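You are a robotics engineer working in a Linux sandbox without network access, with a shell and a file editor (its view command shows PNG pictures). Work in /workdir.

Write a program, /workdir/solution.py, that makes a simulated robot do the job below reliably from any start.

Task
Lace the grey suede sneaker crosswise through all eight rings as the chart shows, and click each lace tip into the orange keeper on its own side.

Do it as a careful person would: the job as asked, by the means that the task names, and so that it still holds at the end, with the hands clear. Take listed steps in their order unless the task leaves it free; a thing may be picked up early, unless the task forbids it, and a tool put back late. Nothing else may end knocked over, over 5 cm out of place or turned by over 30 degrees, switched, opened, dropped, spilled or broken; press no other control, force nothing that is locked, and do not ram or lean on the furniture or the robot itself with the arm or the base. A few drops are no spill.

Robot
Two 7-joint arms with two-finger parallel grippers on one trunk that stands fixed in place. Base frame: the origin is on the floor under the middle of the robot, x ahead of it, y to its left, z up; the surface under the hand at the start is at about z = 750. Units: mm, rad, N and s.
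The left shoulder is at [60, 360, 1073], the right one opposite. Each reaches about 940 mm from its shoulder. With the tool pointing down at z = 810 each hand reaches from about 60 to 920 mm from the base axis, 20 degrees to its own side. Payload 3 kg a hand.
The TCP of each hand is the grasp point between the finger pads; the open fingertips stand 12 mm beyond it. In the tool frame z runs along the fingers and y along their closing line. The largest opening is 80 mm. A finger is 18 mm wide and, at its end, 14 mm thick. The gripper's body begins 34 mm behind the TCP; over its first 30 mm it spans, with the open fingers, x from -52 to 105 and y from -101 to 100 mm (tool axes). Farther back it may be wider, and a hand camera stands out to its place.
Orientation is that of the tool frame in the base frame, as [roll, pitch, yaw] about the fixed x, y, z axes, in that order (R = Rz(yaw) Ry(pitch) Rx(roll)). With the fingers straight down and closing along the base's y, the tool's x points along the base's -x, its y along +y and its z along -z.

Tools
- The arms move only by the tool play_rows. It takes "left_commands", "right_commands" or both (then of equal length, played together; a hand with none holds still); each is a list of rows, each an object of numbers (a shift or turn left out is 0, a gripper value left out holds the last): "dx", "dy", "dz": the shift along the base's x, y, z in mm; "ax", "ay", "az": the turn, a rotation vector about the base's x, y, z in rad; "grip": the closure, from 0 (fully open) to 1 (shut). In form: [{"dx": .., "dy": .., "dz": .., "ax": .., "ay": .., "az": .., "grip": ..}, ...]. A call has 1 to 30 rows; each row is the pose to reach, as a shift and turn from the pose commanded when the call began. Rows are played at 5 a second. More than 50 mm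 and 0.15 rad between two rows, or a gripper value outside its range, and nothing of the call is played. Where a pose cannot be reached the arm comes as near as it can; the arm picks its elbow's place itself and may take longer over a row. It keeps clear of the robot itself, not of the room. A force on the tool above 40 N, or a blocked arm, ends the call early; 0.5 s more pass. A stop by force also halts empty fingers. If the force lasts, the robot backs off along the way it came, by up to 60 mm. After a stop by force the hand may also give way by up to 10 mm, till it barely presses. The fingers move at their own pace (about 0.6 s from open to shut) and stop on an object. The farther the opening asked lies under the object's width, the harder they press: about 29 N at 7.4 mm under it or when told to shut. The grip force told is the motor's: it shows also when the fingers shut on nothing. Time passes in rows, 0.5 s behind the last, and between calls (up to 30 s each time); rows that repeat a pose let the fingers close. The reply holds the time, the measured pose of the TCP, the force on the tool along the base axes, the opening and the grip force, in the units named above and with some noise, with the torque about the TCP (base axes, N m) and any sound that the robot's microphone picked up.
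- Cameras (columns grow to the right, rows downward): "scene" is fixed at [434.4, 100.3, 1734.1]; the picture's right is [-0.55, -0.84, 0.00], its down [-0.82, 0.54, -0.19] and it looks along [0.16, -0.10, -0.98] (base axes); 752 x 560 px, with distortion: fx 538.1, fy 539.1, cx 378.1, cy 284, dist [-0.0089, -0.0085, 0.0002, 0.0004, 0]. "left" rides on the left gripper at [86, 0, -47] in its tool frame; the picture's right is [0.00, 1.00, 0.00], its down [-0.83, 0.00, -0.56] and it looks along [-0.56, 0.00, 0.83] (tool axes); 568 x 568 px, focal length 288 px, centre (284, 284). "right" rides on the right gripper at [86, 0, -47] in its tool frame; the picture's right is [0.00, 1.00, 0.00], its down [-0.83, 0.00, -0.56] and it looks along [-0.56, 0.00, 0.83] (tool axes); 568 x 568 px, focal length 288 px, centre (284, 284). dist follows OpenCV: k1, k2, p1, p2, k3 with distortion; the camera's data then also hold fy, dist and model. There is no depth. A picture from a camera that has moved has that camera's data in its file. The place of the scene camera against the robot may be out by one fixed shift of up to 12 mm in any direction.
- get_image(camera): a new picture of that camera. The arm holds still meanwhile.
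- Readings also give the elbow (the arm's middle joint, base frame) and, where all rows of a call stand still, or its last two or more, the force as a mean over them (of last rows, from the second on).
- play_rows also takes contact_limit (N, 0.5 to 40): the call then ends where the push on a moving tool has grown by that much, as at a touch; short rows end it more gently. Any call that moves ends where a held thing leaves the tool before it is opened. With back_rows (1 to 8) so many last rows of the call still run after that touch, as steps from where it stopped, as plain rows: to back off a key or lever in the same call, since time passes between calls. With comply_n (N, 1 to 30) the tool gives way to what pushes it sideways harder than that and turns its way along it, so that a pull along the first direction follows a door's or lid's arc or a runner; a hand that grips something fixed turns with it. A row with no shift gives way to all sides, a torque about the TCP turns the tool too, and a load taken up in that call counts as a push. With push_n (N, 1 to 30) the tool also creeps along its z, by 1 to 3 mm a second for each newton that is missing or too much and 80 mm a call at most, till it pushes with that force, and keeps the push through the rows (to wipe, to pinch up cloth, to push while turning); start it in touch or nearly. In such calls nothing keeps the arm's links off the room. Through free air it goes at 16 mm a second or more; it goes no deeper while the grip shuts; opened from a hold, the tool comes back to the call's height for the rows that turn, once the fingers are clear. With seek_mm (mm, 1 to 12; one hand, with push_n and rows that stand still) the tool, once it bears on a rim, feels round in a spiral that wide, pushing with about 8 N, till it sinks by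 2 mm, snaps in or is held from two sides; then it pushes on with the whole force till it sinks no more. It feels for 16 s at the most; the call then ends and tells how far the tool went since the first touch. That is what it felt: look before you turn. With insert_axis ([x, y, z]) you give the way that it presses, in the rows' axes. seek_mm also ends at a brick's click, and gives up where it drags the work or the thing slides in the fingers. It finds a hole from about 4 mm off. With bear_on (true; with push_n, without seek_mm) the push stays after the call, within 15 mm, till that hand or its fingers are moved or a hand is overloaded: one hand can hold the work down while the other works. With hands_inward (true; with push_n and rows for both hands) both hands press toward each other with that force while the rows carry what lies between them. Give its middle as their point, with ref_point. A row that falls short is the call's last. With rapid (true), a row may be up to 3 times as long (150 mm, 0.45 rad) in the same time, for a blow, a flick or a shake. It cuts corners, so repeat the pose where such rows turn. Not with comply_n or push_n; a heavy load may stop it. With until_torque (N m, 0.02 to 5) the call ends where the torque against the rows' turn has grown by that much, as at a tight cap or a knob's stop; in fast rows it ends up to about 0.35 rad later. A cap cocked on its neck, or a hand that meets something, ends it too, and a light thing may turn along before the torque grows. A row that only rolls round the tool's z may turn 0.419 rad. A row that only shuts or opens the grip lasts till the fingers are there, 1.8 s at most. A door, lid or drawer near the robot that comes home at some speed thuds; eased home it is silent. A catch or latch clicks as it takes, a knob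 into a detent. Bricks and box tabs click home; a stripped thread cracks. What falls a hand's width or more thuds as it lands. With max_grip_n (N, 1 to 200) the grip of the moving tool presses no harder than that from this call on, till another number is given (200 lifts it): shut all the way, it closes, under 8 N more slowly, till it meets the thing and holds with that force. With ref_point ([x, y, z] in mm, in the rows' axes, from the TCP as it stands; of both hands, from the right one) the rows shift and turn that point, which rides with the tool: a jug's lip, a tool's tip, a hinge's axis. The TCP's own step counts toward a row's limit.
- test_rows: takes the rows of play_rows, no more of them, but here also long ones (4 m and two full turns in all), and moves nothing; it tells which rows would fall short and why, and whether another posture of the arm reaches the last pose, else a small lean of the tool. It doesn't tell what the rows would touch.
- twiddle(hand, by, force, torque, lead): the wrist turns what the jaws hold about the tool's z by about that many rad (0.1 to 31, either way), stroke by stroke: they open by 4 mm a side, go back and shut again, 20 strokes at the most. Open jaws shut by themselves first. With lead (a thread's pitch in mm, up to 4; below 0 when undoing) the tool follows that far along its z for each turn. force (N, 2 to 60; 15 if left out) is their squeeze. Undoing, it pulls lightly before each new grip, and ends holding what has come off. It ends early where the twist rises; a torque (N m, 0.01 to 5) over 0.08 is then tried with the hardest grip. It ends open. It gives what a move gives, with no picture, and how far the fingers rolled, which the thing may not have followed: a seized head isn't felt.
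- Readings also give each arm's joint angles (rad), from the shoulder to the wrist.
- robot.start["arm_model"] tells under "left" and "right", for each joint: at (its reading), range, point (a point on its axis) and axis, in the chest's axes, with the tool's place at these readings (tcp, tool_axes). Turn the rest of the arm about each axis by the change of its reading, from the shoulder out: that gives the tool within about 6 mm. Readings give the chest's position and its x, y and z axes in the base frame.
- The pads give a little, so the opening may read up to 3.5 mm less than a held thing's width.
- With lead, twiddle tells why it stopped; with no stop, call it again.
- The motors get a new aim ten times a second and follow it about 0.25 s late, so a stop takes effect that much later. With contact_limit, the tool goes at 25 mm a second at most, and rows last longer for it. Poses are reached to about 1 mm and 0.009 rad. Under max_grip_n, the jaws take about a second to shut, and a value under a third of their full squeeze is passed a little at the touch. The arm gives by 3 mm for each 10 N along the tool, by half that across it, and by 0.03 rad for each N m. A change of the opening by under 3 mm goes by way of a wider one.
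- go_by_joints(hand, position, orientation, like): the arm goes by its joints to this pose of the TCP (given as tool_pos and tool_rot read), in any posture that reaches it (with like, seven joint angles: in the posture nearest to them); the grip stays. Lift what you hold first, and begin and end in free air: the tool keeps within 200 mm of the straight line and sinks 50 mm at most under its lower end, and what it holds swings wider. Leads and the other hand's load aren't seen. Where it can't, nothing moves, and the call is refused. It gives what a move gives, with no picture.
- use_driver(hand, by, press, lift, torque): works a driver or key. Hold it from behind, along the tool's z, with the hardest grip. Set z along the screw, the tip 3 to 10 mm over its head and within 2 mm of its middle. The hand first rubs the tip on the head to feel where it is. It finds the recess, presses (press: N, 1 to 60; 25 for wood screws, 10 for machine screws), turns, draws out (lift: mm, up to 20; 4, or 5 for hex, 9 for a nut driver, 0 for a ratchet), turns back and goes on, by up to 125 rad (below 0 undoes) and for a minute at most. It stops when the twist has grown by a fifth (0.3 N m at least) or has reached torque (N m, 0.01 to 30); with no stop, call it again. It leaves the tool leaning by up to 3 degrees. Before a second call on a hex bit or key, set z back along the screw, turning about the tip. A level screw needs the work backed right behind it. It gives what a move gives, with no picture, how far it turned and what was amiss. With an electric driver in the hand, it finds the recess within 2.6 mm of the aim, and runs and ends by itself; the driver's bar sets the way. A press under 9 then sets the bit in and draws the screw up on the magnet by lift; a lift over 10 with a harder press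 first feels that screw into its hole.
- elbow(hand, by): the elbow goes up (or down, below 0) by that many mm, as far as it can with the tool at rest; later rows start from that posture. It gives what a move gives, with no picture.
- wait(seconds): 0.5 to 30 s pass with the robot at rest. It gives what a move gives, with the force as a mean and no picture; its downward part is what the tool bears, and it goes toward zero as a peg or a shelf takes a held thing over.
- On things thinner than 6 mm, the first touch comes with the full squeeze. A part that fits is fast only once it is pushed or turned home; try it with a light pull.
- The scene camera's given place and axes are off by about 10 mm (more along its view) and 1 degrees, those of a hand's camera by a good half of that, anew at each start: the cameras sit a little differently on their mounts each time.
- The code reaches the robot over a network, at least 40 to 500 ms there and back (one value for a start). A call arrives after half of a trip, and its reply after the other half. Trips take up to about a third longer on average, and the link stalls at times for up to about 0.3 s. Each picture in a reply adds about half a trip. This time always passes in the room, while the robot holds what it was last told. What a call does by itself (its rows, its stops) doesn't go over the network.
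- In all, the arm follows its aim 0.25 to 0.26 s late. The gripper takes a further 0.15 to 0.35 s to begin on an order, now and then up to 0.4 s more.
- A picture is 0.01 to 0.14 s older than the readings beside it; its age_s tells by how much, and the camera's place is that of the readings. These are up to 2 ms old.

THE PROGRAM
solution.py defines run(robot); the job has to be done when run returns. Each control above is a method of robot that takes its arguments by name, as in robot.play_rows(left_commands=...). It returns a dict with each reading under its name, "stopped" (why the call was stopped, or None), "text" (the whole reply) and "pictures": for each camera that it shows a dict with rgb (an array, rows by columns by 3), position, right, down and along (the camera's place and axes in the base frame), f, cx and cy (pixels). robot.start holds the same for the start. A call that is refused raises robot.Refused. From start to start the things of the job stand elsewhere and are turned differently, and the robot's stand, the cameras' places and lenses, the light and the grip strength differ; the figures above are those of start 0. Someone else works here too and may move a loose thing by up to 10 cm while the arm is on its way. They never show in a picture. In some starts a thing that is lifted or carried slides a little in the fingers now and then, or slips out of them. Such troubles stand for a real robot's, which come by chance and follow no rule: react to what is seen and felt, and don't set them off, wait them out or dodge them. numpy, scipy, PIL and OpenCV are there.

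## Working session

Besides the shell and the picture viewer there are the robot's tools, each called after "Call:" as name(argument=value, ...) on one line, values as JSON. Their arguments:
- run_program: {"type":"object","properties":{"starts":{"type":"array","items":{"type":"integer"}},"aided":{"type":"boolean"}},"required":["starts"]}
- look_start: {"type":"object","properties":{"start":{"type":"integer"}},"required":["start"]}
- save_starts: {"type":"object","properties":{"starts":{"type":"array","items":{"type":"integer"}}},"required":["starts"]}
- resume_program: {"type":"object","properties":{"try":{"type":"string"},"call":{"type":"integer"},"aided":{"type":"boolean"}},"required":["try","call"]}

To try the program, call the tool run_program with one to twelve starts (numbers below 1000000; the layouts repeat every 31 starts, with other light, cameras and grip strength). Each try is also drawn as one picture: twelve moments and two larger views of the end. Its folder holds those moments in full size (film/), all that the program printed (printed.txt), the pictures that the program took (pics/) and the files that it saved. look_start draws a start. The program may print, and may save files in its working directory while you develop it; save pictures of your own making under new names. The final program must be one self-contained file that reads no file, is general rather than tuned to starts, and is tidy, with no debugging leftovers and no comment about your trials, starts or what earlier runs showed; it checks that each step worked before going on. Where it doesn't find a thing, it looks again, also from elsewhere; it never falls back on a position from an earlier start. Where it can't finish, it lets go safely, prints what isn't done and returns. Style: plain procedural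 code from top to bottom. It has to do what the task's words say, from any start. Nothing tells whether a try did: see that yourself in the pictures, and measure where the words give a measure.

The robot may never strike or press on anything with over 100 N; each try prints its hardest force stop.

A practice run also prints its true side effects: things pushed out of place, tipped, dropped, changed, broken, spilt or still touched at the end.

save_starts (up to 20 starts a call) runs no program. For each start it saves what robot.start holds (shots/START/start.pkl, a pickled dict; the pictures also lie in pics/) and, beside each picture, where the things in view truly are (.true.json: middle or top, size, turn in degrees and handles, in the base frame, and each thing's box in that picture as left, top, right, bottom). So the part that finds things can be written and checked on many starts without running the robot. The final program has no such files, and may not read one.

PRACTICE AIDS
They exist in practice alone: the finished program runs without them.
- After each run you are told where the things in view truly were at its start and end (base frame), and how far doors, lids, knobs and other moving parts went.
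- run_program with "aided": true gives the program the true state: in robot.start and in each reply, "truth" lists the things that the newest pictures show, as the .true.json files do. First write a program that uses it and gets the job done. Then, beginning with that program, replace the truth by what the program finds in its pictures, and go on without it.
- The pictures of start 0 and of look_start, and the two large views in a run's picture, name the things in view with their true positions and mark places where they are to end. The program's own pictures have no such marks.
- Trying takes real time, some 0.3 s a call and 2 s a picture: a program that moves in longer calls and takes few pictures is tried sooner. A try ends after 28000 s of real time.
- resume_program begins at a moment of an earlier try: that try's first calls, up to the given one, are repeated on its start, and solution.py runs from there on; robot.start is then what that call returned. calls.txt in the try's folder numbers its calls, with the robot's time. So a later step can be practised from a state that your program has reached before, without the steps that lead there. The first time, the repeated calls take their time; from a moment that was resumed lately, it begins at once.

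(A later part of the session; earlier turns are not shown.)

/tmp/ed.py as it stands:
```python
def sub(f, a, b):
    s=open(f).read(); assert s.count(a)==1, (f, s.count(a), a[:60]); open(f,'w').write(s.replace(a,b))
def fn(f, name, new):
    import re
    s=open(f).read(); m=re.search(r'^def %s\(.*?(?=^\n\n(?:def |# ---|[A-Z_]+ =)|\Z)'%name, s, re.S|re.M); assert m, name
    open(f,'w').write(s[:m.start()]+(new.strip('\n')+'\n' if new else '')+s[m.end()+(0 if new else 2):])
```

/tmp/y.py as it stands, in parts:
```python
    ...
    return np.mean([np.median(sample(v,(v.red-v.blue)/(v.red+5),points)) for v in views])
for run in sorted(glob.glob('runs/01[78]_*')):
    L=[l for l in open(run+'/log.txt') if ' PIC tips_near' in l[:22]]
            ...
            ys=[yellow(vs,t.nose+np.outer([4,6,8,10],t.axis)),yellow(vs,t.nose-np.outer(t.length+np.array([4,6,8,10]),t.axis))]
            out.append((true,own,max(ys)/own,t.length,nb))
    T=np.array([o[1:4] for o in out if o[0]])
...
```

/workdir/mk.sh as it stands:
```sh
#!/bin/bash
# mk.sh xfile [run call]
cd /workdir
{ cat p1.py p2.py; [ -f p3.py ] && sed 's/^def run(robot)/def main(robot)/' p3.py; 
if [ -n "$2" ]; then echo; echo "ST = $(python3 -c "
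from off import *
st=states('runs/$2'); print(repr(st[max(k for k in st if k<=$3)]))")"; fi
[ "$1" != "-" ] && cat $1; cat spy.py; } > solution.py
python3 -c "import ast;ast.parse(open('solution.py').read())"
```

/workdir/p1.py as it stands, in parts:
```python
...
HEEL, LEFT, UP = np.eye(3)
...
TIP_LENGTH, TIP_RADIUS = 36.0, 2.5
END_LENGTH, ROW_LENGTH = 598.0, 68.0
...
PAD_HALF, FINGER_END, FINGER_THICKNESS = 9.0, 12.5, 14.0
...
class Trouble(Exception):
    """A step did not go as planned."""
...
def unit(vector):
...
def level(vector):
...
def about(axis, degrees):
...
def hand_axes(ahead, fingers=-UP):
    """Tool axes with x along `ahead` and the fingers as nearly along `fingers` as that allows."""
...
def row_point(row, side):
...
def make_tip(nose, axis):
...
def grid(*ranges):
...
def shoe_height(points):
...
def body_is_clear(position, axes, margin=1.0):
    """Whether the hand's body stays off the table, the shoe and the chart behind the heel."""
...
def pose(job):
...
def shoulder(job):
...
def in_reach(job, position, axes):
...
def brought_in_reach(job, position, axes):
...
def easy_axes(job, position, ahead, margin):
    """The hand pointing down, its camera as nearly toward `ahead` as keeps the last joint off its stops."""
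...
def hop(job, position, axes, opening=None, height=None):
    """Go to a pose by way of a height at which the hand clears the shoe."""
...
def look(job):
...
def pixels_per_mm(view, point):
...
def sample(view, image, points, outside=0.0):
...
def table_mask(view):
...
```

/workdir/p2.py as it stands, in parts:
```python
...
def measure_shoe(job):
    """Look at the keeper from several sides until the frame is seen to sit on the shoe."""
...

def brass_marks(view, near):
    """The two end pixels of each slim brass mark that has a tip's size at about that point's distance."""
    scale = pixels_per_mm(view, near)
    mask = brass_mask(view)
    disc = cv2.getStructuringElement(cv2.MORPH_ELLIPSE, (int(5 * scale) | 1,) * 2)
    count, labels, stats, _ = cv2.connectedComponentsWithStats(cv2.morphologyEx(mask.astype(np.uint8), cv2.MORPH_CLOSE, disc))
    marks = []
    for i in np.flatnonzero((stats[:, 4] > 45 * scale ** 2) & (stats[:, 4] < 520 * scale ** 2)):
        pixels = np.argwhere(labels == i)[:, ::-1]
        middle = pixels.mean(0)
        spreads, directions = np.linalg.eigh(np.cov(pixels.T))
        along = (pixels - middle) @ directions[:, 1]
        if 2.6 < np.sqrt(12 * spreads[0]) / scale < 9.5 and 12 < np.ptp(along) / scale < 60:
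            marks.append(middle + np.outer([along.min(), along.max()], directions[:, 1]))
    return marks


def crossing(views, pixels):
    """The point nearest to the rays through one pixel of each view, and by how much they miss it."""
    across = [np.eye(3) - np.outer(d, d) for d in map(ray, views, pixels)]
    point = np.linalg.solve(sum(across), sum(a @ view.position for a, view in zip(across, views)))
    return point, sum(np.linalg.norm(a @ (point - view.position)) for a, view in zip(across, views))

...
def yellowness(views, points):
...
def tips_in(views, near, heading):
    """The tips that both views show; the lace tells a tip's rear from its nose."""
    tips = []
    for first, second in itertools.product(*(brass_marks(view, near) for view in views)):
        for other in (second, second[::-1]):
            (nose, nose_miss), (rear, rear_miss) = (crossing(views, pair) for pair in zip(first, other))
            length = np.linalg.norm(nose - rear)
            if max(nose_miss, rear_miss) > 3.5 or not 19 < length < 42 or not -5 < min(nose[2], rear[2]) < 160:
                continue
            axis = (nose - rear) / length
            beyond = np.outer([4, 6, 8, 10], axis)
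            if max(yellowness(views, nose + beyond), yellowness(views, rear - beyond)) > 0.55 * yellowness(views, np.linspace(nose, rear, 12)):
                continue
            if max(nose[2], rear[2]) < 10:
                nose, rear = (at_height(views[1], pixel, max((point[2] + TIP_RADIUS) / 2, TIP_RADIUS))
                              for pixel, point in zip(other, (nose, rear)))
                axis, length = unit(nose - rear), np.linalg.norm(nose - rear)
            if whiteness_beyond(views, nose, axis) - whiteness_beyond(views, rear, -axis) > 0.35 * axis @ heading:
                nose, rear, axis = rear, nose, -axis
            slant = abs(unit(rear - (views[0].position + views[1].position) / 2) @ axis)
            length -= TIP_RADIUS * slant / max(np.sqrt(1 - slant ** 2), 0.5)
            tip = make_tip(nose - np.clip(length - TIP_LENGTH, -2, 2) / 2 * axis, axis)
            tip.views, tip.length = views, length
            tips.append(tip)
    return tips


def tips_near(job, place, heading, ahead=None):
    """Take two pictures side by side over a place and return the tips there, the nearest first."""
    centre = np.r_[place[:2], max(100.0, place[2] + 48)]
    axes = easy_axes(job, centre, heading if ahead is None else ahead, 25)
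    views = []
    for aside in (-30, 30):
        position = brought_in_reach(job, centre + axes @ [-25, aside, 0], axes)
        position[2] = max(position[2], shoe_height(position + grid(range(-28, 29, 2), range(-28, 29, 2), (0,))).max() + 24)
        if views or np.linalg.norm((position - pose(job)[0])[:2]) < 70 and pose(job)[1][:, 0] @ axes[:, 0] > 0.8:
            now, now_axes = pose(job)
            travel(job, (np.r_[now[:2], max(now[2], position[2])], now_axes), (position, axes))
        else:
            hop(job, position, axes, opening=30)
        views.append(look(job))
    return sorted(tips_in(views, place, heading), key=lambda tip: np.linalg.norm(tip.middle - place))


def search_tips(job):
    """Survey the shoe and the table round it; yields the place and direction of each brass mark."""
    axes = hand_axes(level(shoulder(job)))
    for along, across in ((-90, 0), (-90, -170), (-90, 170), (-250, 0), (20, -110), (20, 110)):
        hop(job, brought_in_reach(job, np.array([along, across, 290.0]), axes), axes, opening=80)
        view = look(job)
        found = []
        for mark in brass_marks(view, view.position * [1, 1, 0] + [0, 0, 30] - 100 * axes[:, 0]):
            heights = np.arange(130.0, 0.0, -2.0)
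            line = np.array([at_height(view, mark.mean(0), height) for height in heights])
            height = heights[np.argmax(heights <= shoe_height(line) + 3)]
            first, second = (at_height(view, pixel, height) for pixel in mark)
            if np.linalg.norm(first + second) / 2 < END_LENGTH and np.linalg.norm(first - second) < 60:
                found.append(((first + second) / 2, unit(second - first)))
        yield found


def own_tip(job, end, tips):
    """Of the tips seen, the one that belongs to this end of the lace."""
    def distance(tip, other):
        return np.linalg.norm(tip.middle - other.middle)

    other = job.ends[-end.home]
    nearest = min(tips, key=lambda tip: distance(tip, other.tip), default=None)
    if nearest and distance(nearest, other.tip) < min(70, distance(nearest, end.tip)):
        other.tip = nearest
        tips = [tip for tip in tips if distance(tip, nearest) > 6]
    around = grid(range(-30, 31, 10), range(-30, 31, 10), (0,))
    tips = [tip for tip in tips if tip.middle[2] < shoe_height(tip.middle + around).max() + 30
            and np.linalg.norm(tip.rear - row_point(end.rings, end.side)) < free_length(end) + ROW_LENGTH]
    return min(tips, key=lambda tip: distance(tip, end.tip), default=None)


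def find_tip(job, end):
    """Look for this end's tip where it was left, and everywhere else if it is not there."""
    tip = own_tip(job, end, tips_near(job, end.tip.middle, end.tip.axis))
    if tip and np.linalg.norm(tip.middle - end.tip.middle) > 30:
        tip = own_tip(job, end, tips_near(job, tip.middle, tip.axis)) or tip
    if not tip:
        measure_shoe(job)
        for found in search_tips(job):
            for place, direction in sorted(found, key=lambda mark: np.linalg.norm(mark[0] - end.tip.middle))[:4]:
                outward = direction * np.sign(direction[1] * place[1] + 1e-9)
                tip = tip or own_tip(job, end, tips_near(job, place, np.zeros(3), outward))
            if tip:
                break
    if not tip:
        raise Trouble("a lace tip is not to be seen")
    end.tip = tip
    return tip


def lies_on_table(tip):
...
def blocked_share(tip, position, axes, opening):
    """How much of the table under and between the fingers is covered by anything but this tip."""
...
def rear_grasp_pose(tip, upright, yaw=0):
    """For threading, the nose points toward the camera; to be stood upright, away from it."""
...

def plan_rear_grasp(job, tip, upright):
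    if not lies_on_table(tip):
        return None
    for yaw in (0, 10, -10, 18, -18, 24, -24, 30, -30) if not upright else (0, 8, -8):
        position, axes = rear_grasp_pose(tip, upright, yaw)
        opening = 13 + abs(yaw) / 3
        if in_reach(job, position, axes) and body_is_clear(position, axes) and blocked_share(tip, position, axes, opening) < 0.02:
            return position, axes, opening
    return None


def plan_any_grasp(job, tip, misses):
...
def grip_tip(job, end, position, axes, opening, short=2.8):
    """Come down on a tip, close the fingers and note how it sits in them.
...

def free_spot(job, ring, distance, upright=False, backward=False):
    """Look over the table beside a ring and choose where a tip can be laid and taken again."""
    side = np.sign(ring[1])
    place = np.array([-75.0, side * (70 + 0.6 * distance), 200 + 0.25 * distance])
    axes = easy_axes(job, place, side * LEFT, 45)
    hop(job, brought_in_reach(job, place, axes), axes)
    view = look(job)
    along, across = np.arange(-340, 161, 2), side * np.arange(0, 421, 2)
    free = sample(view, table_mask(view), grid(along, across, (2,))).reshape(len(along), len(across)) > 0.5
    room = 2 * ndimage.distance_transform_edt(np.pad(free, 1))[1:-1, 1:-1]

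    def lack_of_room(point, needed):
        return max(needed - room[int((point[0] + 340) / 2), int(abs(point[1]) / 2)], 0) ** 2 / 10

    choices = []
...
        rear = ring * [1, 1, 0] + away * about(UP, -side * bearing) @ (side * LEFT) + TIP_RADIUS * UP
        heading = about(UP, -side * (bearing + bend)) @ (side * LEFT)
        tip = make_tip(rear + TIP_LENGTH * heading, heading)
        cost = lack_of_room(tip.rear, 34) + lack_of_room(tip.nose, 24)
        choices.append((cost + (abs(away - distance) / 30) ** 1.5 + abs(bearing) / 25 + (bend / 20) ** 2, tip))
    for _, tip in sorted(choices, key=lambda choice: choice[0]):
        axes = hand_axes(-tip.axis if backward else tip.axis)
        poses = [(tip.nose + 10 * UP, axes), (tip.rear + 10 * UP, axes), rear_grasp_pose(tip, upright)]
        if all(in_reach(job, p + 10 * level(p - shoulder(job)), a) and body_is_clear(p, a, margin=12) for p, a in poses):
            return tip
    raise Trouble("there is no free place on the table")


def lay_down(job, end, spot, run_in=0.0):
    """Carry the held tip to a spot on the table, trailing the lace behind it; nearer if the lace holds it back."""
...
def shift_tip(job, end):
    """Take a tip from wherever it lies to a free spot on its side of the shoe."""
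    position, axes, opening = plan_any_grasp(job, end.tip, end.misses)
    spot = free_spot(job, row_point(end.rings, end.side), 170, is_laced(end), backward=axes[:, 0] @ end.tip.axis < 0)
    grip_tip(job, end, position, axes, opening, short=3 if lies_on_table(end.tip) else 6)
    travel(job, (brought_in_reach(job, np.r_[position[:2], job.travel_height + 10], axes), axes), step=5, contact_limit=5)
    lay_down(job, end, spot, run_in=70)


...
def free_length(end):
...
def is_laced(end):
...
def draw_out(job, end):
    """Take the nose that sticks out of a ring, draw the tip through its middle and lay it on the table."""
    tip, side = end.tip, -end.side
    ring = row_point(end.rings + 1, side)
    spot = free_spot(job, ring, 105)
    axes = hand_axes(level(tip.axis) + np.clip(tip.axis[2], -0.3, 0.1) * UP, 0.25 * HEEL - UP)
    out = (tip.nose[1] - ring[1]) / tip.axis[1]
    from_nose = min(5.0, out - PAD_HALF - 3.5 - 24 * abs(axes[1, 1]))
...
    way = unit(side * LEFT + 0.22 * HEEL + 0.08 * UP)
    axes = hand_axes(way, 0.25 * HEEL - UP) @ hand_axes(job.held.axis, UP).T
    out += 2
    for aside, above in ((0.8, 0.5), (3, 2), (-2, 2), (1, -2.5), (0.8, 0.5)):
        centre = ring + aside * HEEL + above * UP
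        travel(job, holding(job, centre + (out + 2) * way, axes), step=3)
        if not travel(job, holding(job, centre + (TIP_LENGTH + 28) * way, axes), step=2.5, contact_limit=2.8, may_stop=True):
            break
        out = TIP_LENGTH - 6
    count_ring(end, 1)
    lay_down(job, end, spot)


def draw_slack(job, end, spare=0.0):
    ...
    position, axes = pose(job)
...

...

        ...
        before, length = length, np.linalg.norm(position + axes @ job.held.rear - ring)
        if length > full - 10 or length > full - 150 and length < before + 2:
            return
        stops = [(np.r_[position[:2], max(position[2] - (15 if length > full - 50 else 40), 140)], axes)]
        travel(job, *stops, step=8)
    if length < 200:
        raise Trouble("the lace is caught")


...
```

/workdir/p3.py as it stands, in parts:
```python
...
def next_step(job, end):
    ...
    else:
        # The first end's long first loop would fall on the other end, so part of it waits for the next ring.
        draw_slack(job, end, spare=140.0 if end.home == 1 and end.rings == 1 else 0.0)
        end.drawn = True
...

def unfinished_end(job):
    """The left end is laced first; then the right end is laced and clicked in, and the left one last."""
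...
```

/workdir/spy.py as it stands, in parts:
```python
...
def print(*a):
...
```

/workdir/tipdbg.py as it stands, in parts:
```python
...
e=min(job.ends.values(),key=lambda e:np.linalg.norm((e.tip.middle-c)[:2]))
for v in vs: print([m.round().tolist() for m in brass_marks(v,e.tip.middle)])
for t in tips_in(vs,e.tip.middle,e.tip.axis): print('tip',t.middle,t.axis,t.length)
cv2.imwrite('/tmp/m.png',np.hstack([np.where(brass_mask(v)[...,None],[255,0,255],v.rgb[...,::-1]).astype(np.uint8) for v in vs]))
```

View /tmp/m.png

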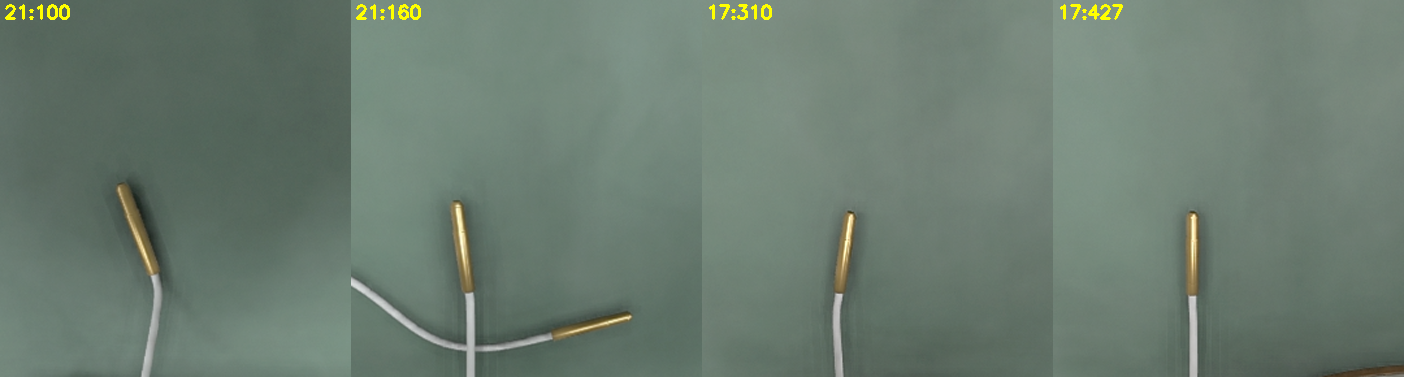

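```bash
cd /workdir; cat > /tmp/e.py <<'E'
exec(open('/tmp/ed.py').read())
fn('p1.py','brass_mask','''
def brass_mask(view, yellow=0.27):
    return (view.red - view.blue > yellow * view.red + 3) & (view.green > 0.68 * view.red) & (view.green < 1.2 * view.red)
''')
fn('p2.py','brass_marks','''
def brass_marks(view, near):
    """The two end pixels of each slim brass mark that has a tip's size at about that point's distance.

    The stricter colours part a tip from wood or cardboard that it touches.
    """
    scale = pixels_per_mm(view, near)
    disc = cv2.getStructuringElement(cv2.MORPH_ELLIPSE, (int(5 * scale) | 1,) * 2)
    marks, taken = [], np.zeros(view.red.shape, bool)
    for yellow in (0.27, 0.33, 0.39, 0.45):
        mask = (brass_mask(view, yellow) & ~taken).astype(np.uint8)
        count, labels, stats, _ = cv2.connectedComponentsWithStats(cv2.morphologyEx(mask, cv2.MORPH_CLOSE, disc))
        for i in np.flatnonzero((stats[:, 4] > 45 * scale ** 2) & (stats[:, 4] < 520 * scale ** 2)):
            pixels = np.argwhere(labels == i)[:, ::-1]
            middle = pixels.mean(0)
            spreads, directions = np.linalg.eigh(np.cov(pixels.T))
            along = (pixels - middle) @ directions[:, 1]
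            if 2.6 < np.sqrt(12 * spreads[0]) / scale < 9.5 and 12 < np.ptp(along) / scale < 60:
                marks.append(middle + np.outer([along.min(), along.max()], directions[:, 1]))
                taken |= labels == i
    return marks
''')
sub('p2.py','if max(yellowness(views, nose + beyond), yellowness(views, rear - beyond)) > 0.55 *','if min(yellowness(views, nose + beyond), yellowness(views, rear - beyond)) > 0.4 *')
sub('p2.py','''    for aside in (-30, 30):
''','''    for aside in sorted((-30, 30), key=lambda aside: aside * (centre - pose(job)[0]) @ axes[:, 1]):
''')
fn('p2.py','own_tip','''
def own_tip(job, end, tips):
    """Of the tips seen, the one that belongs to this end of the lace."""
    def distance(tip, other):
        return np.linalg.norm(tip.middle - other.middle)

    other = job.ends[-end.home]
    around = grid(range(-30, 31, 10), range(-30, 31, 10), (0,))
    tips = [tip for tip in tips if tip.middle[2] < shoe_height(tip.middle + around).max() + 30]
    if other.clicked:
        tips = [tip for tip in tips if distance(tip, other.tip) > 15]
    else:
        others = min(tips, key=lambda tip: distance(tip, other.tip) - min(distance(tip, end.tip), 70), default=None)
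        if others and distance(others, other.tip) < min(70, distance(others, end.tip)):
            other.tip = others
            tips = [tip for tip in tips if distance(tip, others) > 6]
    tips = [tip for tip in tips if np.linalg.norm(tip.rear - row_point(end.rings, end.side)) < free_length(end) + ROW_LENGTH]
    return min(tips, key=lambda tip: distance(tip, end.tip), default=None)
''')
fn('p2.py','find_tip','''
def search_tip(job, end):
    """Look everywhere for this end's tip."""
    measure_shoe(job)
    for found in survey_marks(job):
        for place, direction in sorted(found, key=lambda mark: np.linalg.norm(mark[0] - end.tip.middle))[:3]:
            outward = direction * np.sign(direction[1] * place[1] + 1e-9)
            tip = own_tip(job, end, tips_near(job, place, np.zeros(3), outward))
            if tip:
                return tip
    raise Trouble("a lace tip is not to be seen")


def find_tip(job, end):
    """Look at this end's tip until it is seen to lie still; search for it if it is not where it was left."""
    unseen = 0
    for _ in range(8):
        ahead = about(UP, (0, 0, 60, -60)[unseen]) @ end.tip.axis
        tip = own_tip(job, end, tips_near(job, end.tip.middle, end.tip.axis, ahead))
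        unseen = 0 if tip else (unseen + 1) % 4
        if tip or not unseen:
            tip = tip or search_tip(job, end)
            moved = max(np.linalg.norm(tip.nose - end.tip.nose), np.linalg.norm(tip.rear - end.tip.rear))
            end.tip = tip
            if moved < 2.5:
                return tip
    raise Trouble("a lace tip does not come to rest")
''')
sub('p2.py','def search_tips(job):','def survey_marks(job):')
fn('p2.py','plan_rear_grasp','''
def plan_rear_grasp(job, tip, upright):
    if not lies_on_table(tip):
        return None
    for yaw, opening in itertools.product((0, 8, -8) if upright else (0, 10, -10, 18, -18, 24, -24, 30, -30), (22, 17, 13)):
        position, axes = rear_grasp_pose(tip, upright, yaw)
        opening += abs(yaw) / 3
        if in_reach(job, position, axes) and body_is_clear(position, axes) and blocked_share(tip, position, axes, opening) < 0.02:
            return position, axes, opening
    return None
''')
fn('p2.py','free_spot','''
def free_spot(job, end, ring, distance, upright=False, backward=False):
    """Look over the table beside a ring and choose where a tip can be laid and taken again.

    Slack lace pushes a tip on, so there has to be more table ahead of it.
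    """
    side = np.sign(ring[1])
    place = np.array([-75.0, side * (70 + 0.6 * distance), 200 + 0.25 * distance])
    axes = easy_axes(job, place, side * LEFT, 45)
    hop(job, brought_in_reach(job, place, axes), axes)
    view = look(job)
    along, across = np.arange(-420, 201, 2), side * np.arange(0, 461, 2)
    bare = sample(view, table_mask(view), grid(along, across, (2,))).reshape(len(along), len(across)) > 0.5
    bare, table = (2 * ndimage.distance_transform_edt(np.pad(mask, 1))[1:-1, 1:-1] for mask in (bare, ndimage.binary_closing(bare, iterations=4)))

    def lack(room, point, needed):
        return max(needed - room[int((point[0] + 420) / 2), int(abs(point[1]) / 2)], 0) ** 2 / 10

    choices = []
    for away, bearing, bend in grid(range(90, int(max(distance, 200)) + 1, 10), range(-66, 31, 6), range(-45, 46, 15)):
        rear = ring * [1, 1, 0] + away * about(UP, -side * bearing) @ (side * LEFT) + TIP_RADIUS * UP
        heading = about(UP, -side * (bearing + bend)) @ (side * LEFT)
        tip = make_tip(rear + TIP_LENGTH * heading, heading)
        cost = lack(bare, tip.rear, 34) + lack(bare, tip.nose, 24) + lack(table, tip.nose + np.clip(distance - 100, 5, 45) * heading, 32)
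        cost += max(90 - np.linalg.norm(tip.middle - job.ends[-end.home].tip.middle), 0) ** 2 / 800
        choices.append((cost + (abs(away - distance) / 30) ** 1.5 + abs(bearing) / 25 + (bend / 20) ** 2, tip))
    for _, tip in sorted(choices, key=lambda choice: choice[0]):
        axes = hand_axes(-tip.axis if backward else tip.axis)
        poses = [(tip.nose + 10 * UP, axes), (tip.rear + 10 * UP, axes), rear_grasp_pose(tip, upright)]
        if all(in_reach(job, p + 10 * level(p - shoulder(job)), a) and body_is_clear(p, a, margin=12) for p, a in poses):
            return tip
    raise Trouble("there is no free place on the table")
''')
sub('p2.py','free_spot(job, row_point','free_spot(job, end, row_point')
sub('p2.py','free_spot(job, ring, 105)','free_spot(job, end, ring, 105)')
s=open('p3.py').read().replace('free_spot(job, row_point','free_spot(job, end, row_point'); open('p3.py','w').write(s)
sub('p2.py','''    axes = hand_axes(level(tip.axis) + np.clip(tip.axis[2], -0.3, 0.1) * UP, 0.25 * HEEL - UP)
    out = (tip.nose[1] - ring[1]) / tip.axis[1]
    from_nose = min(5.0, out - PAD_HALF - 3.5 - 24 * abs(axes[1, 1]))
    grip_tip(job, end, tip.nose - from_nose * tip.axis - 7 * axes[:, 2], axes, 13, short=4.5)
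''','''    slope = np.clip(tip.axis[2], -0.3, 0.1)
    axes = hand_axes(side * LEFT + (np.clip(tip.axis[0], -0.08, 0.08) + 0.25 * slope) * HEEL + slope * UP, 0.25 * HEEL - UP)
    out = (tip.nose[1] - ring[1]) / tip.axis[1]
    clear = PAD_HALF + 3.5 - min(end.misses, 2) + 22 * abs(axes[1, 1])
    pinch = tip.nose - out * tip.axis + max(clear, out - 5) * unit(tip.axis + axes[:, 0])
    grip_tip(job, end, pinch - 7 * axes[:, 2], axes, 12 + 2 * abs((tip.nose - pinch) @ axes[:, 1]), short=4.5)
''')
sub('p2.py','''    if length < 200:
        raise Trouble("the lace is caught")
''','''    if length < 200:
        raise Trouble("the lace is caught")
''')
sub('p2.py','''        if length > full - 10 or length > full - 150 and length < before + 2:
            return
''','''        if length > full - 10 or length > full - 50 and length < before + 2:
            return
''')
sub('p2.py','''    if length < 200:
''','''    other = job.ends[-end.home]
    if other.side == end.side and not other.clicked:
        ring = row_point(other.rings, other.side)
        if abs(np.linalg.norm(position + axes @ job.held.rear - ring) - free_length(other)) < 15:
            end.tip = other.tip
            lay_down(job, other, free_spot(job, other, ring, 220, is_laced(other)), run_in=60)
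            raise Trouble("the other end's tip was taken")
    if length < 200:
''')
sub('p3.py','if end.home == 1 and end.rings == 1','if end.home == near_side(job) * -1 and end.rings == 1' if 0 else 'if end.home == first_side(job) and end.rings == 1')
fn('p3.py','unfinished_end','''
def first_side(job):
    """The end laced first waits on its own side, where the arm must have room to spare."""
    return 1 if job.hand == "left" else -1


def unfinished_end(job):
    """One end is laced; then the other is laced and clicked in, and the first one is clicked in last."""
    first, second = job.ends[first_side(job)], job.ends[-first_side(job)]
    return first if not is_laced(first) else second if not second.clicked else first if not first.clicked else None
''')
E
python3 /tmp/e.py; grep -n "search_tips" *.py; for a in "17 463" "21 453" "25 336"; do set -- $a; python3 tipdbg.py 019_start$1 $2 | grep tip; done; sed -i "s/glob.glob('runs\/01\[78\]_\*')/glob.glob('runs\/01[89]_*')/; s/max(ys)\/own/min(ys)\/own/" /tmp/y.py; python3 /tmp/y.py | cut -c1-200
```

```text
solution.py:565:def search_tips(job):
solution.py:605:        for found in search_tips(job):
x5.py:8:    for found in search_tips(job):
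tip [-125.5  302.4    2.5] [-0.4  0.9  0. ] 35.48718456146709
tip [-290.   128.8    2.5] [-0.9  0.4  0. ] 35.7003954025386
tip [-334.7  100.1    2.8] [-0.7  0.7 -0. ] 36.12111687688099
018_start0 29 own 0.37-0.57 ratio max -0.10 len min 32  F: ['152: 0.52 0.01 39', '169: 0.52 0.20 30', '321: 0.50 0.35 41', '339: 0.54 -0.13 33', '446: 0.33 0.25 30']
018_start12 28 own 0.39-0.55 ratio max -0.05 len min 32  F: ['141: 0.36 -0.09 19', '224: 0.59 -0.19 21', '424: 0.59 -0.18 19']
018_start17 14 own 0.40-0.58 ratio max -0.05 len min 35  F: ['85: 0.40 -0.04 15']
018_start21 30 own 0.39-0.54 ratio max -0.11 len min 33  F: ['173: 0.55 -0.10 27', '366: 0.53 0.09 19', '382: 0.55 0.22 37', '398: 0.51 0.32 19', '398: 0.55 0.18 37', '470: 0.65 -0.17 20']
018_start25 16 own 0.41-0.55 ratio max 0.00 len min 34  F: ['23: 0.30 -0.14 14', '228: 0.62 -0.04 24', '241: 0.44 -0.13 21']
018_start3 15 own 0.41-0.53 ratio max -0.02 len min 33  F: []
018_start7 18 own 0.41-0.54 ratio max -0.07 len min 33  F: ['152: 0.01 -12.89 29']
018_start9 11 own 0.40-0.56 ratio max -0.01 len min 35  F: []
019_start0 9 own 0.39-0.54 ratio max -0.11 len min 35  F: []
019_start12 23 own 0.36-0.53 ratio max -0.09 len min 34  F: []
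019_start17 44 own 0.39-0.60 ratio max 0.04 len min 34  F: ['310: 0.00 nan 14']
019_start21 34 own 0.37-0.58 ratio max -0.02 len min 35  F: []
019_start25 77 own 0.42-0.58 ratio max 0.04 len min 33  F: ['289: 0.56 -0.04 33', '408: 0.58 -0.05 22']
019_start7 14 own 0.41-0.54 ratio max -0.06 len min 35  F: []/tmp/y.py:20: RuntimeWarning: invalid value encountered in scalar divide
  out.append((true,own,min(ys)/own,t.length,nb))
```

```bash
cd /workdir; ./mk.sh -; python3 -m pyflakes solution.py 2>/dev/null | head
```

```text
(no output)
```

Call:
run_program(starts=[0,12,7,17,25,3], aided=true)

```text
start 0: the program ran to its end; ended at 1058 s after 576 calls; force stops 2, the hardest at 40 N; side effects: none; picture: runs/020_start0/film.png
truly, at the start (base frame, mm): white shoelace middle [752.0, 16.0, 757.0]; brass lace tip middle [714.0, 116.0, 753.0], turned -153.0 degrees; white shoelace middle [534.0, -96.0, 757.0]; brass lace tip middle [474.0, -7.0, 753.0], turned -153.0 degrees; grey suede sneaker middle [639.0, -31.0, 812.0], turned -153.0 degrees; lacing chart middle [812.0, -266.0, 892.0], turned -125.0 degrees
truly, at the end (base frame, mm): white shoelace middle [661.0, -34.0, 828.0]; brass lace tip middle [672.0, -68.0, 883.0], turned 60.0 degrees; white shoelace middle [621.0, -40.0, 835.0]; brass lace tip middle [649.0, -80.0, 883.0], turned -156.0 degrees
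truly, parts that move: brown card box lid flap turns from 90 (shut) to 0 (open) degrees: 0 at the start, 0 to 0 on the way, 0 at the end; brown card box lid turns from 90 (shut) to 0 (open) degrees: 0 at the start, 0 to 0 on the way, 0 at the end; brown card box right lid wing turns from 90 (shut) to 0 (open) degrees: 0 at the start, 0 to 0 on the way, 0 at the end; brown card box left lid wing turns from 90 (shut) to 0 (open) degrees: 0 at the start, 0 to 0 on the way, 0 at the end; brown card box back wall turns from 90 (shut) to 0 (open) degrees: -0 at the start, -0 to -0 on the way, -0 at the end; brown card box left back ear turns from 90 (shut) to 0 (open) degrees: 0 at the start, 0 to 0 on the way, 0 at the end; brown card box right back ear turns from 90 (shut) to 0 (open) degrees: 0 at the start, 0 to 0 on the way, 0 at the end; brown card box right side turns from 90 (shut) to 0 (open) degrees: 0 at the start, 0 to 0 on the way, 0 at the end
[(4, True), (4, True)]
calls 576 cpu 8

start 12: the program ran to its end; ended at 510 s after 255 calls; force stops 0; side effects: none; picture: runs/020_start12/film.png
truly, at the start (base frame, mm): white shoelace middle [736.0, -109.0, 757.0]; brass lace tip middle [706.0, -6.0, 753.0], turned -157.0 degrees; white shoelace middle [510.0, -204.0, 757.0]; brass lace tip middle [457.0, -110.0, 753.0], turned -157.0 degrees; grey suede sneaker middle [619.0, -147.0, 812.0], turned -157.0 degrees
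truly, at the end (base frame, mm): white shoelace middle [654.0, -89.0, 792.0]; brass lace tip middle [592.0, -150.0, 846.0], turned -32.0 degrees; white shoelace middle [510.0, -204.0, 757.0]; brass lace tip middle [457.0, -110.0, 753.0], turned -157.0 degrees
truly, parts that move: brown card box lid flap turns from 90 (shut) to 0 (open) degrees: 0 at the start, 0 to 0 on the way, 0 at the end; brown card box lid turns from 90 (shut) to 0 (open) degrees: 0 at the start, 0 to 0 on the way, 0 at the end; brown card box left lid wing turns from 90 (shut) to 0 (open) degrees: 0 at the start, 0 to 0 on the way, 0 at the end; brown card box right lid wing turns from 90 (shut) to 0 (open) degrees: 0 at the start, 0 to 0 on the way, 0 at the end; brown card box back wall turns from 90 (shut) to 0 (open) degrees: -0 at the start, -0 to -0 on the way, -0 at the end; brown card box left back ear turns from 90 (shut) to 0 (open) degrees: 0 at the start, 0 to 0 on the way, 0 at the end; brown card box right back ear turns from 90 (shut) to 0 (open) degrees: 0 at the start, 0 to 0 on the way, 0 at the end
[(2, False), (0, False)]
calls 255 cpu 4

start 7: the program ran to its end; ended at 339 s after 182 calls; force stops 0; side effects: none; picture: runs/020_start7/film.png
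truly, at the start (base frame, mm): white shoelace middle [712.0, -110.0, 757.0]; brass lace tip middle [637.0, -34.0, 753.0], turned -129.0 degrees; white shoelace middle [559.0, -302.0, 757.0]; brass lace tip middle [468.0, -245.0, 753.0], turned -129.0 degrees; grey suede sneaker middle [628.0, -200.0, 812.0], turned -129.0 degrees
truly, at the end (base frame, mm): white shoelace middle [698.0, -23.0, 757.0]; brass lace tip middle [785.0, 212.0, 753.0], turned 175.0 degrees; white shoelace middle [607.0, -99.0, 785.0]; brass lace tip middle [727.0, 146.0, 753.0], turned 176.0 degrees
truly, parts that move: brown card box lid flap turns from 90 (shut) to 0 (open) degrees: 0 at the start, 0 to 0 on the way, 0 at the end; brown card box right lid wing turns from 90 (shut) to 0 (open) degrees: 0 at the start, 0 to 0 on the way, 0 at the end; brown card box lid turns from 90 (shut) to 0 (open) degrees: 0 at the start, 0 to 0 on the way, 0 at the end; brown card box left lid wing turns from 90 (shut) to 0 (open) degrees: 0 at the start, 0 to 0 on the way, 0 at the end
[(0, False), (1, False)]
calls 182 cpu 4

start 17: the program ran to its end; ended at 1198 s after 606 calls; force stops 0; side effects: none; picture: runs/020_start17/film.png
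truly, at the start (base frame, mm): white shoelace middle [615.0, -61.0, 757.0]; brass lace tip middle [526.0, -1.0, 753.0], turned -117.0 degrees; white shoelace middle [502.0, -279.0, 757.0]; brass lace tip middle [402.0, -241.0, 753.0], turned -117.0 degrees; lacing chart middle [762.0, -403.0, 892.0], turned -139.0 degrees; grey suede sneaker middle [550.0, -166.0, 812.0], turned -117.0 degrees
truly, at the end (base frame, mm): white shoelace middle [562.0, -150.0, 830.0]; brass lace tip middle [596.0, -174.0, 883.0], turned 134.0 degrees; white shoelace middle [552.0, -187.0, 830.0]; brass lace tip middle [585.0, -198.0, 883.0], turned -27.0 degrees
truly, parts that move: brown card box lid flap turns from 90 (shut) to 0 (open) degrees: 0 at the start, 0 to 0 on the way, 0 at the end; brown card box right lid wing turns from 90 (shut) to 0 (open) degrees: 0 at the start, 0 to 0 on the way, 0 at the end; brown card box lid turns from 90 (shut) to 0 (open) degrees: 0 at the start, 0 to 0 on the way, 0 at the end; brown card box left lid wing turns from 90 (shut) to 0 (open) degrees: 0 at the start, 0 to 0 on the way, 0 at the end
[(4, True), (4, True)]
calls 606 cpu 9

start 25: the program ran to its end; ended at 328 s after 146 calls; force stops 0; side effects: none; picture: runs/020_start25/film.png
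truly, at the start (base frame, mm): white shoelace middle [807.0, -174.0, 757.0]; brass lace tip middle [777.0, -71.0, 753.0], turned -157.0 degrees; white shoelace middle [581.0, -270.0, 757.0]; brass lace tip middle [528.0, -177.0, 753.0], turned -157.0 degrees; grey suede sneaker middle [690.0, -213.0, 812.0], turned -157.0 degrees
truly, at the end (base frame, mm): white shoelace middle [807.0, -174.0, 757.0]; brass lace tip middle [777.0, -71.0, 753.0], turned -157.0 degrees; white shoelace middle [654.0, -128.0, 779.0]; brass lace tip middle [692.0, -25.0, 755.0], turned -135.0 degrees
truly, parts that move: brown card box lid flap turns from 90 (shut) to 0 (open) degrees: 0 at the start, 0 to 0 on the way, 0 at the end; brown card box right lid wing turns from 90 (shut) to 0 (open) degrees: 0 at the start, 0 to 0 on the way, 0 at the end; brown card box lid turns from 90 (shut) to 0 (open) degrees: 0 at the start, 0 to 0 on the way, 0 at the end; brown card box left lid wing turns from 90 (shut) to 0 (open) degrees: 0 at the start, 0 to 0 on the way, 0 at the end
[(0, False), (1, False)]
calls 146 cpu 3

start 3: the program ran to its end; ended at 200 s after 114 calls; force stops 0; side effects: none; picture: runs/020_start3/film.png
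truly, at the start (base frame, mm): white shoelace middle [754.0, 68.0, 757.0]; brass lace tip middle [674.0, 139.0, 753.0], turned -125.0 degrees; white shoelace middle [614.0, -134.0, 757.0]; brass lace tip middle [519.0, -83.0, 753.0], turned -125.0 degrees; grey suede sneaker middle [676.0, -27.0, 812.0], turned -125.0 degrees
truly, at the end (base frame, mm): white shoelace middle [698.0, 56.0, 767.0]; brass lace tip middle [611.0, -14.0, 828.0], turned -21.0 degrees; white shoelace middle [614.0, -134.0, 757.0]; brass lace tip middle [519.0, -83.0, 753.0], turned -125.0 degrees
truly, parts that move: brown card box lid flap turns from 90 (shut) to 0 (open) degrees: 0 at the start, 0 to 0 on the way, 0 at the end; brown card box right lid wing turns from 90 (shut) to 0 (open) degrees: 0 at the start, 0 to 0 on the way, 0 at the end; brown card box lid turns from 90 (shut) to 0 (open) degrees: 0 at the start, 0 to 0 on the way, 0 at the end; brown card box left lid wing turns from 90 (shut) to 0 (open) degrees: 0 at the start, 0 to 0 on the way, 0 at the end
[(0, False), (0, False)]
calls 114 cpu 2
```

```bash
cd /workdir; cat > ev.py <<'E'
import sys,re
# events only
for run in sys.argv[1:]:
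    print('==',run); n=0; out=[]; last=None
    for l in open(f'runs/{run}/log.txt'):
        l=re.sub(r'\s+',' ',l.strip()).replace('[ ','[').replace(' ]',']')
        m=re.match(r'(\d+) (\S+) (\S*)',l)
        if m:
            n=int(m[1]); tag=m[3].split('<')[0]
            if 'stopped in' in l and 'left the tool' not in l:
                p=[round(float(x)) for x in re.search(r'p \[(.*?)\]',l)[1].split()]; hard='at 40 N (' in l
                if hard or not(tag in('grip_tip','lay_down') and p[2]<(14 if tag=='grip_tip' else 19) or tag=='draw_slack'): out.append(f"{n}:{tag[:6]}!{'40N' if hard else ''}({','.join(map(str,p))})")
            h=re.search(r"heard: ([^']*)",l)
            if h: out.append(f'{n}:{h[1]}')
            if tag=='free_spot' and 'shift_tip' in m[3] and m[2]=='PIC' or m[2]=='PIC' and m[3].startswith('free_spot<shift'): out.append('SHIFT')
        elif l.startswith('TIP'):
            m=re.match(r'TIP (\S+) rings (\d) nose \[(.*?)\]',l); p=[round(float(x)) for x in m[3].split()]
            ring=p[2]>60 and 34<abs(p[1])<52
            t=f"{'A' if m[1]=='1' else 'B'}{m[2]}"+('r' if ring else f"({p[0]},{p[1]}{','+str(p[2]) if abs(p[2]-2)>3 else ''})")
            out.append(t if ring and '-n' not in sys.argv else f'{n}:{t}')
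        elif l.startswith('DRAWN'):
            d=int(l.split()[-1])-(0,536,465,394,323)[int(l.split()[1])]
            if abs(d)>6 and abs(d+146)>4: out.append('len%+d'%d)
        elif l.startswith('shoe') and float(l.split()[-1])>2.5: out.append('shoe'+l.split()[-1])
        elif l.startswith(('Trying','While','The tip','Not done')) or l.startswith('unseen') and '[]' not in l or 'Error' in l: out.append(f"**{n}:{l.replace('Trying again: ','')[:50]}**")
    print(' '.join(out))
E
python3 ev.py 020_start{0,12,7,17,25,3}
```

```text
== 020_start0
21:A0(-158,135) 25:grip_t!40N(-124,134,12) A0r 69:A1(-100,-212) A1r 123:A2(-79,166) A2r 175:A3(-22,-154) A3r 227:A4(-67,163) 250:B0(-157,-135) shoe3.0 B0r 300:B1(-165,142) 305:grip_t!40N(-158,111,12) B1r 334:grip_t!(-78,-41,92) 338:draw_o!(-73,-51,99) 368:B2(-76,-158) B2r 409:draw_o!(-45,55,109) 423:B3(-78,161) B3r 457:grip_t!(-23,-41,111) 473:B4(-23,-160) len-7 499:B4(-113,-300) shoe3.7 524:click_!(-2,-24,144) 524:snap 534:A4(-255,260) 548:click_!(-8,22,154) 554:click_!(-6,18,154) 560:click_!(-10,24,155) 563:click_!(-5,22,154) 571:snap
== 020_start12
21:A0(-157,135) A0r 66:A1(-101,-213) A1r 121:A2(-116,154) 145:push_n!(-59,3,116) **151:the tip has slid in the fingers.** 172:A2(-188,226) A2r 207:grip_t!(-54,-38,119) **207:something is in the way of the fingers.** A2r 221:grip_t!(-52,-40,113) **221:something is in the way of the fingers.** A2r 235:grip_t!(-53,-39,120) **235:something is in the way of the fingers.** A2r 249:grip_t!(-51,-40,110) **249:something is in the way of the fingers.**
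== 020_start7
22:B0(-158,-135) B0r **63:a pose was out of reach.** **68:The tip could not be laid down: a pose was out of ** 84:B1(-225,73) SHIFT 92:grip_t!(-207,99,18) **94:the fingers missed the tip.** 107:B1(-227,73) SHIFT 114:grip_t!(-206,94,17) **116:the fingers missed the tip.** 125:B1(-228,73) SHIFT 132:grip_t!(-202,94,17) **134:the fingers missed the tip.** 147:B1(-226,71) SHIFT 155:grip_t!(-207,85,14) **176:a pose was out of reach.**
== 020_start17
21:A0(-157,135) A0r 71:A1(-228,-100) A1r 123:A2(-80,166) A2r 176:A3(-220,-104) A3r 230:A4(-25,162) 251:B0(-157,-135) B0r 298:B1(-131,160) B1r 351:B2(-108,-157) B2r 403:B3(-23,160) **466:a lace tip does not come to rest.** B3r 540:B4(-68,-160) 561:B4(-226,-133) 565:grip_t!(-198,-124,14) 576:snap 582:A4(-106,291) 588:grip_t!(-103,263,14) 601:snap
== 020_start25
22:B0(-158,-135) B0r 71:B1(-234,72) SHIFT 78:grip_t!(-216,76,16) **78:something is in the way of the fingers.** 87:B1(-233,72) SHIFT 94:grip_t!(-216,77,16) **94:something is in the way of the fingers.** 103:B1(-233,71) SHIFT 110:grip_t!(-217,77,16) **110:something is in the way of the fingers.** 119:B1(-233,71) SHIFT 125:grip_t!(-216,76,17) **125:something is in the way of the fingers.** 134:B1(-233,71) SHIFT 140:grip_t!(-217,77,16) **140:something is in the way of the fingers.**
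== 020_start3
21:A0(-157,135) A0r 54:grip_t!(-107,-42,100) **54:something is in the way of the fingers.** A0r 68:grip_t!(-106,-40,102) **68:something is in the way of the fingers.** A0r 81:grip_t!(-107,-40,101) **81:something is in the way of the fingers.** A0r 95:grip_t!(-106,-40,102) **95:something is in the way of the fingers.** A0r 108:grip_t!(-107,-39,100) **108:something is in the way of the fingers.**
```

```bash
cd /workdir; grep -E "^(2[2-7]|30[2-6]) " runs/020_start0/log.txt | cut -c1-260 | sed 's/  */ /g'; echo;  python3 brief.py 020_start3 44 55 f | cut -c1-130; python3 brief.py 020_start12 136 152 f | cut -c1-130;  python3 brief.py 020_start12 198 208 f | cut -c1-130; python3 mp.py 5 1.0 150,100,420,400 020:3:48 020:12:202 020:12:150 020:25:71 020:17:440
```

```text
22 t30 grip_tip<grip_tip p [-122.2 138.3 27.1] az 156 F [ 0.8 0. -0.5] w 29.6 g 0.1 q7 -0.99 
23 t30 settle<settle<grip_tip p [-124.3 134.6 25.6] az 156 F [ 0.1 -0. -0.3] w 29.6 g 0.0 q7 -0.98 
24 t33 grip_tip<grip_tip p [-124.5 134.2 11.5] az 156 F [-0.1 0.3 0. ] w 29.6 g 0.1 q7 -0.98 
25 t34 grip_tip<grip_tip p [-124.3 133.8 11.5] az 156 F [0.1 0.6 0.8] w 17.7 g 0.0 q7 -0.98 stopped in row 1 (left hand): the force on the tool passed its limit at 40 N (the readings are from after the stop); the commanded pose is now the measured one ['sto
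26 t36 grip_tip<grip_tip p [-124.4 133.7 11.5] az 156 F [-0.8 -0.5 -0.5] w 4.0 g 29.1 q7 -0.98 ['stops so far: 1, the hardest at 40 N']
27 t39 p [-123.7 133.9 150.3] az 156 F [-0.4 -0.1 -0.3] w 4.0 g 29.1 q7 -1.00 ['stops so far: 1, the hardest at 40 N']
302 t539 settle<settle<grip_tip p [-155. 110.8 26.5] az 107 F [-0.1 0.4 -0.5] w 22.4 g 0.0 q7 -2.32 ['stops so far: 1, the hardest at 40 N']
303 t541 grip_tip<grip_tip p [-154.8 110.3 12.7] az 107 F [-0.5 -0.4 -0.7] w 22.4 g 0.1 q7 -2.32 ['stops so far: 1, the hardest at 40 N']
304 t542 grip_tip<grip_tip p [-156. 110.6 11.6] az 107 F [ 0.3 -0.5 4.2] w 22.4 g 0.1 q7 -2.33 ['stops so far: 1, the hardest at 40 N']
305 t544 grip_tip<grip_tip p [-157.6 111.1 11.5] az 107 F [0. 0.5 0.8] w 10.7 g 0.0 q7 -2.33 stopped in row 1 (left hand): the force on the tool passed its limit at 40 N (the readings are from after the stop); the commanded pose is now the measured one ['s
306 t545 grip_tip<grip_tip p [-157.7 111. 11.5] az 107 F [-0.4 -0.5 -0.8] w 4.2 g 29.3 q7 -2.33 ['stops so far: 2, the hardest at 40 N']

44 t79 tips_near p [-77.3 2.8 131.9] az -80 F [-0.2 -0.3 0.4] w 9.9 g 0.1
45 PIC [([-104 -28 77] 95) ([-140 -137 2] 90)]
46 t81 tips_near p [-76.7 3.3 133.1] az -80 F [-0.7 0.5 -0.3] w 9.9 g 0.1
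47 PIC [([-104 -28 77] 95) ([-140 -137 2] 90)]
48 t83 tips_near p [-133.9 -6.8 126.5] az -80 F [-0. 0.6 -0.5] w 9.9 g 0.0
49 PIC [([-104 -28 77] 95) ([-140 -137 2] 90)]
49 TIP 1 rings 0 nose [-99.7 -44.2 79.4] axis [17. -98. 11.] len 35.7 
50 t86 free_spot<draw_out p [-78.2 -130.5 224.1] az -100 F [-0.5 0.6 -0.4] w 9.9 g 0.0
51 PIC [([-104 -28 77] 95) ([-140 -137 2] 90)]
52 t88 grip_tip<draw_out p [-107.7 -40.7 99.5] az -84 F [-0.1 -0.2 -0.1] w 12.9 g 0.1
53 t90 settle<settle p [-107.2 -40.9 99.8] az -84 F [-3.9 2.4 -0.8] w 12.2 g 0.1
54 t91 grip_tip<draw_out p [-106.9 -41.5 99.7] az -84 F [-0.3 -0.7 -0.5] w 12.6 g 0.1 STOP2 the force on the tool 
54 Trying again: something is in the way of the fingers. 
55 t93 let_go p [-106.9 -41.5 99.7] az -84 F [0. -1.9 0.4] w 12.6 g 0.1
136 PIC [([-64 41 195] 95) ([-141 -134 3] 90)]
136 shoe [0.3 0.4 0.] 0.02 0.4 
137 t291 put_through p [-65.9 7.6 134.1] az -87 F [-0.1 -0.1 -0.3] w 4.7 g 7.4
138 PIC [([-63 -8 121] 81) ([-141 -134 3] 90)]
138 hold 1.5 
139 t293 put_through p [-68.5 6.5 135.2] az -87 F [0.3 0.1 -0.3] w 4.7 g 7.0
140 t296 put_through p [-59.4 6.1 118.6] az -80 F [-0.1 0.2 0.6] w 3.8 g 34.5
142 t298 settle<settle<put_through p [-61.1 5.9 116.8] az -79 F [-0.4 -0.1 2.3] w 3.9 g 34.3
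145 t302 push_nose<put_through p [-59.1 3. 115.6] az -80 F [-0.8 0.9 0.] w 3.9 g 33.9 STOP4 the force on the tool 
146 t304 put_through p [-59.4 6.1 116.3] az -80 F [0.2 0. -0.8] w 3.9 g 33.9
147 t306 put_through p [-67.6 -1.3 145.5] az -80 F [0.6 -0.2 -0.5] w 3.9 g 34.0
148 t308 survey_shoe<put_through p [-64.6 60.2 204.4] az -87 F [-0.1 -0.3 -0.5] w 3.9 g 33.5
149 PIC [([-64 43 200] 114) ([-141 -134 3] 90)]
149 shoe [0. 0.3 0.] 0.01 0.3 
150 t312 put_through p [-67.1 5.7 133.1] az -87 F [-0.2 -0.4 0.1] w 3.9 g 34.4
151 PIC [([-65 -10 125] 99) ([-141 -134 3] 90)]
151 hold -inf 
151 Trying again: the tip has slid in the fingers. 
152 t314 let_go p [-67.2 5.9 133.] az -87 F [-0.3 0.3 0.] w 3.9 g 33.9
198 PIC [([-54 -24 96] 96) ([-141 -134 3] 90)]
199 t411 tips_near p [-32.5 7.7 149.2] az -71 F [-0.1 -0.3 0.3] w 8.1 g 0.1
200 PIC [([-54 -24 96] 96) ([-141 -134 3] 90)]
201 t413 tips_near p [-86. -11.6 144.3] az -71 F [0.5 -0.3 0.2] w 8.1 g 0.1
202 PIC [([-54 -24 96] 96) ([-141 -134 3] 90)]
202 TIP 1 rings 2 nose [-45.8 -42.7 98.2] axis [33. -94. 12.] len 35.3 
203 t416 free_spot<draw_out p [-75.7 -135.3 228.4] az -90 F [-0.2 -0.6 0.5] w 8.1 g 0.0
204 PIC [([-54 -24 96] 96) ([-141 -134 3] 90)]
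205 t418 grip_tip<draw_out p [-56. -37.8 118.1] az -84 F [-1.4 -0.3 2.6] w 15.9 g 0.1
206 t420 settle<settle p [-54. -38.4 118.8] az -83 F [-7.2 1.8 2.7] w 15.2 g 0.1
207 t421 grip_tip<draw_out p [-54.2 -38.4 118.9] az -83 F [-2.4 -0.1 1.3] w 15.8 g 0.0 STOP3 the force on the tool 
207 Trying again: something is in the way of the fingers. 
208 t423 let_go p [-54.2 -38.4 118.9] az -83 F [-2.1 0.7 0.6] w 15.8 g 0.1
```

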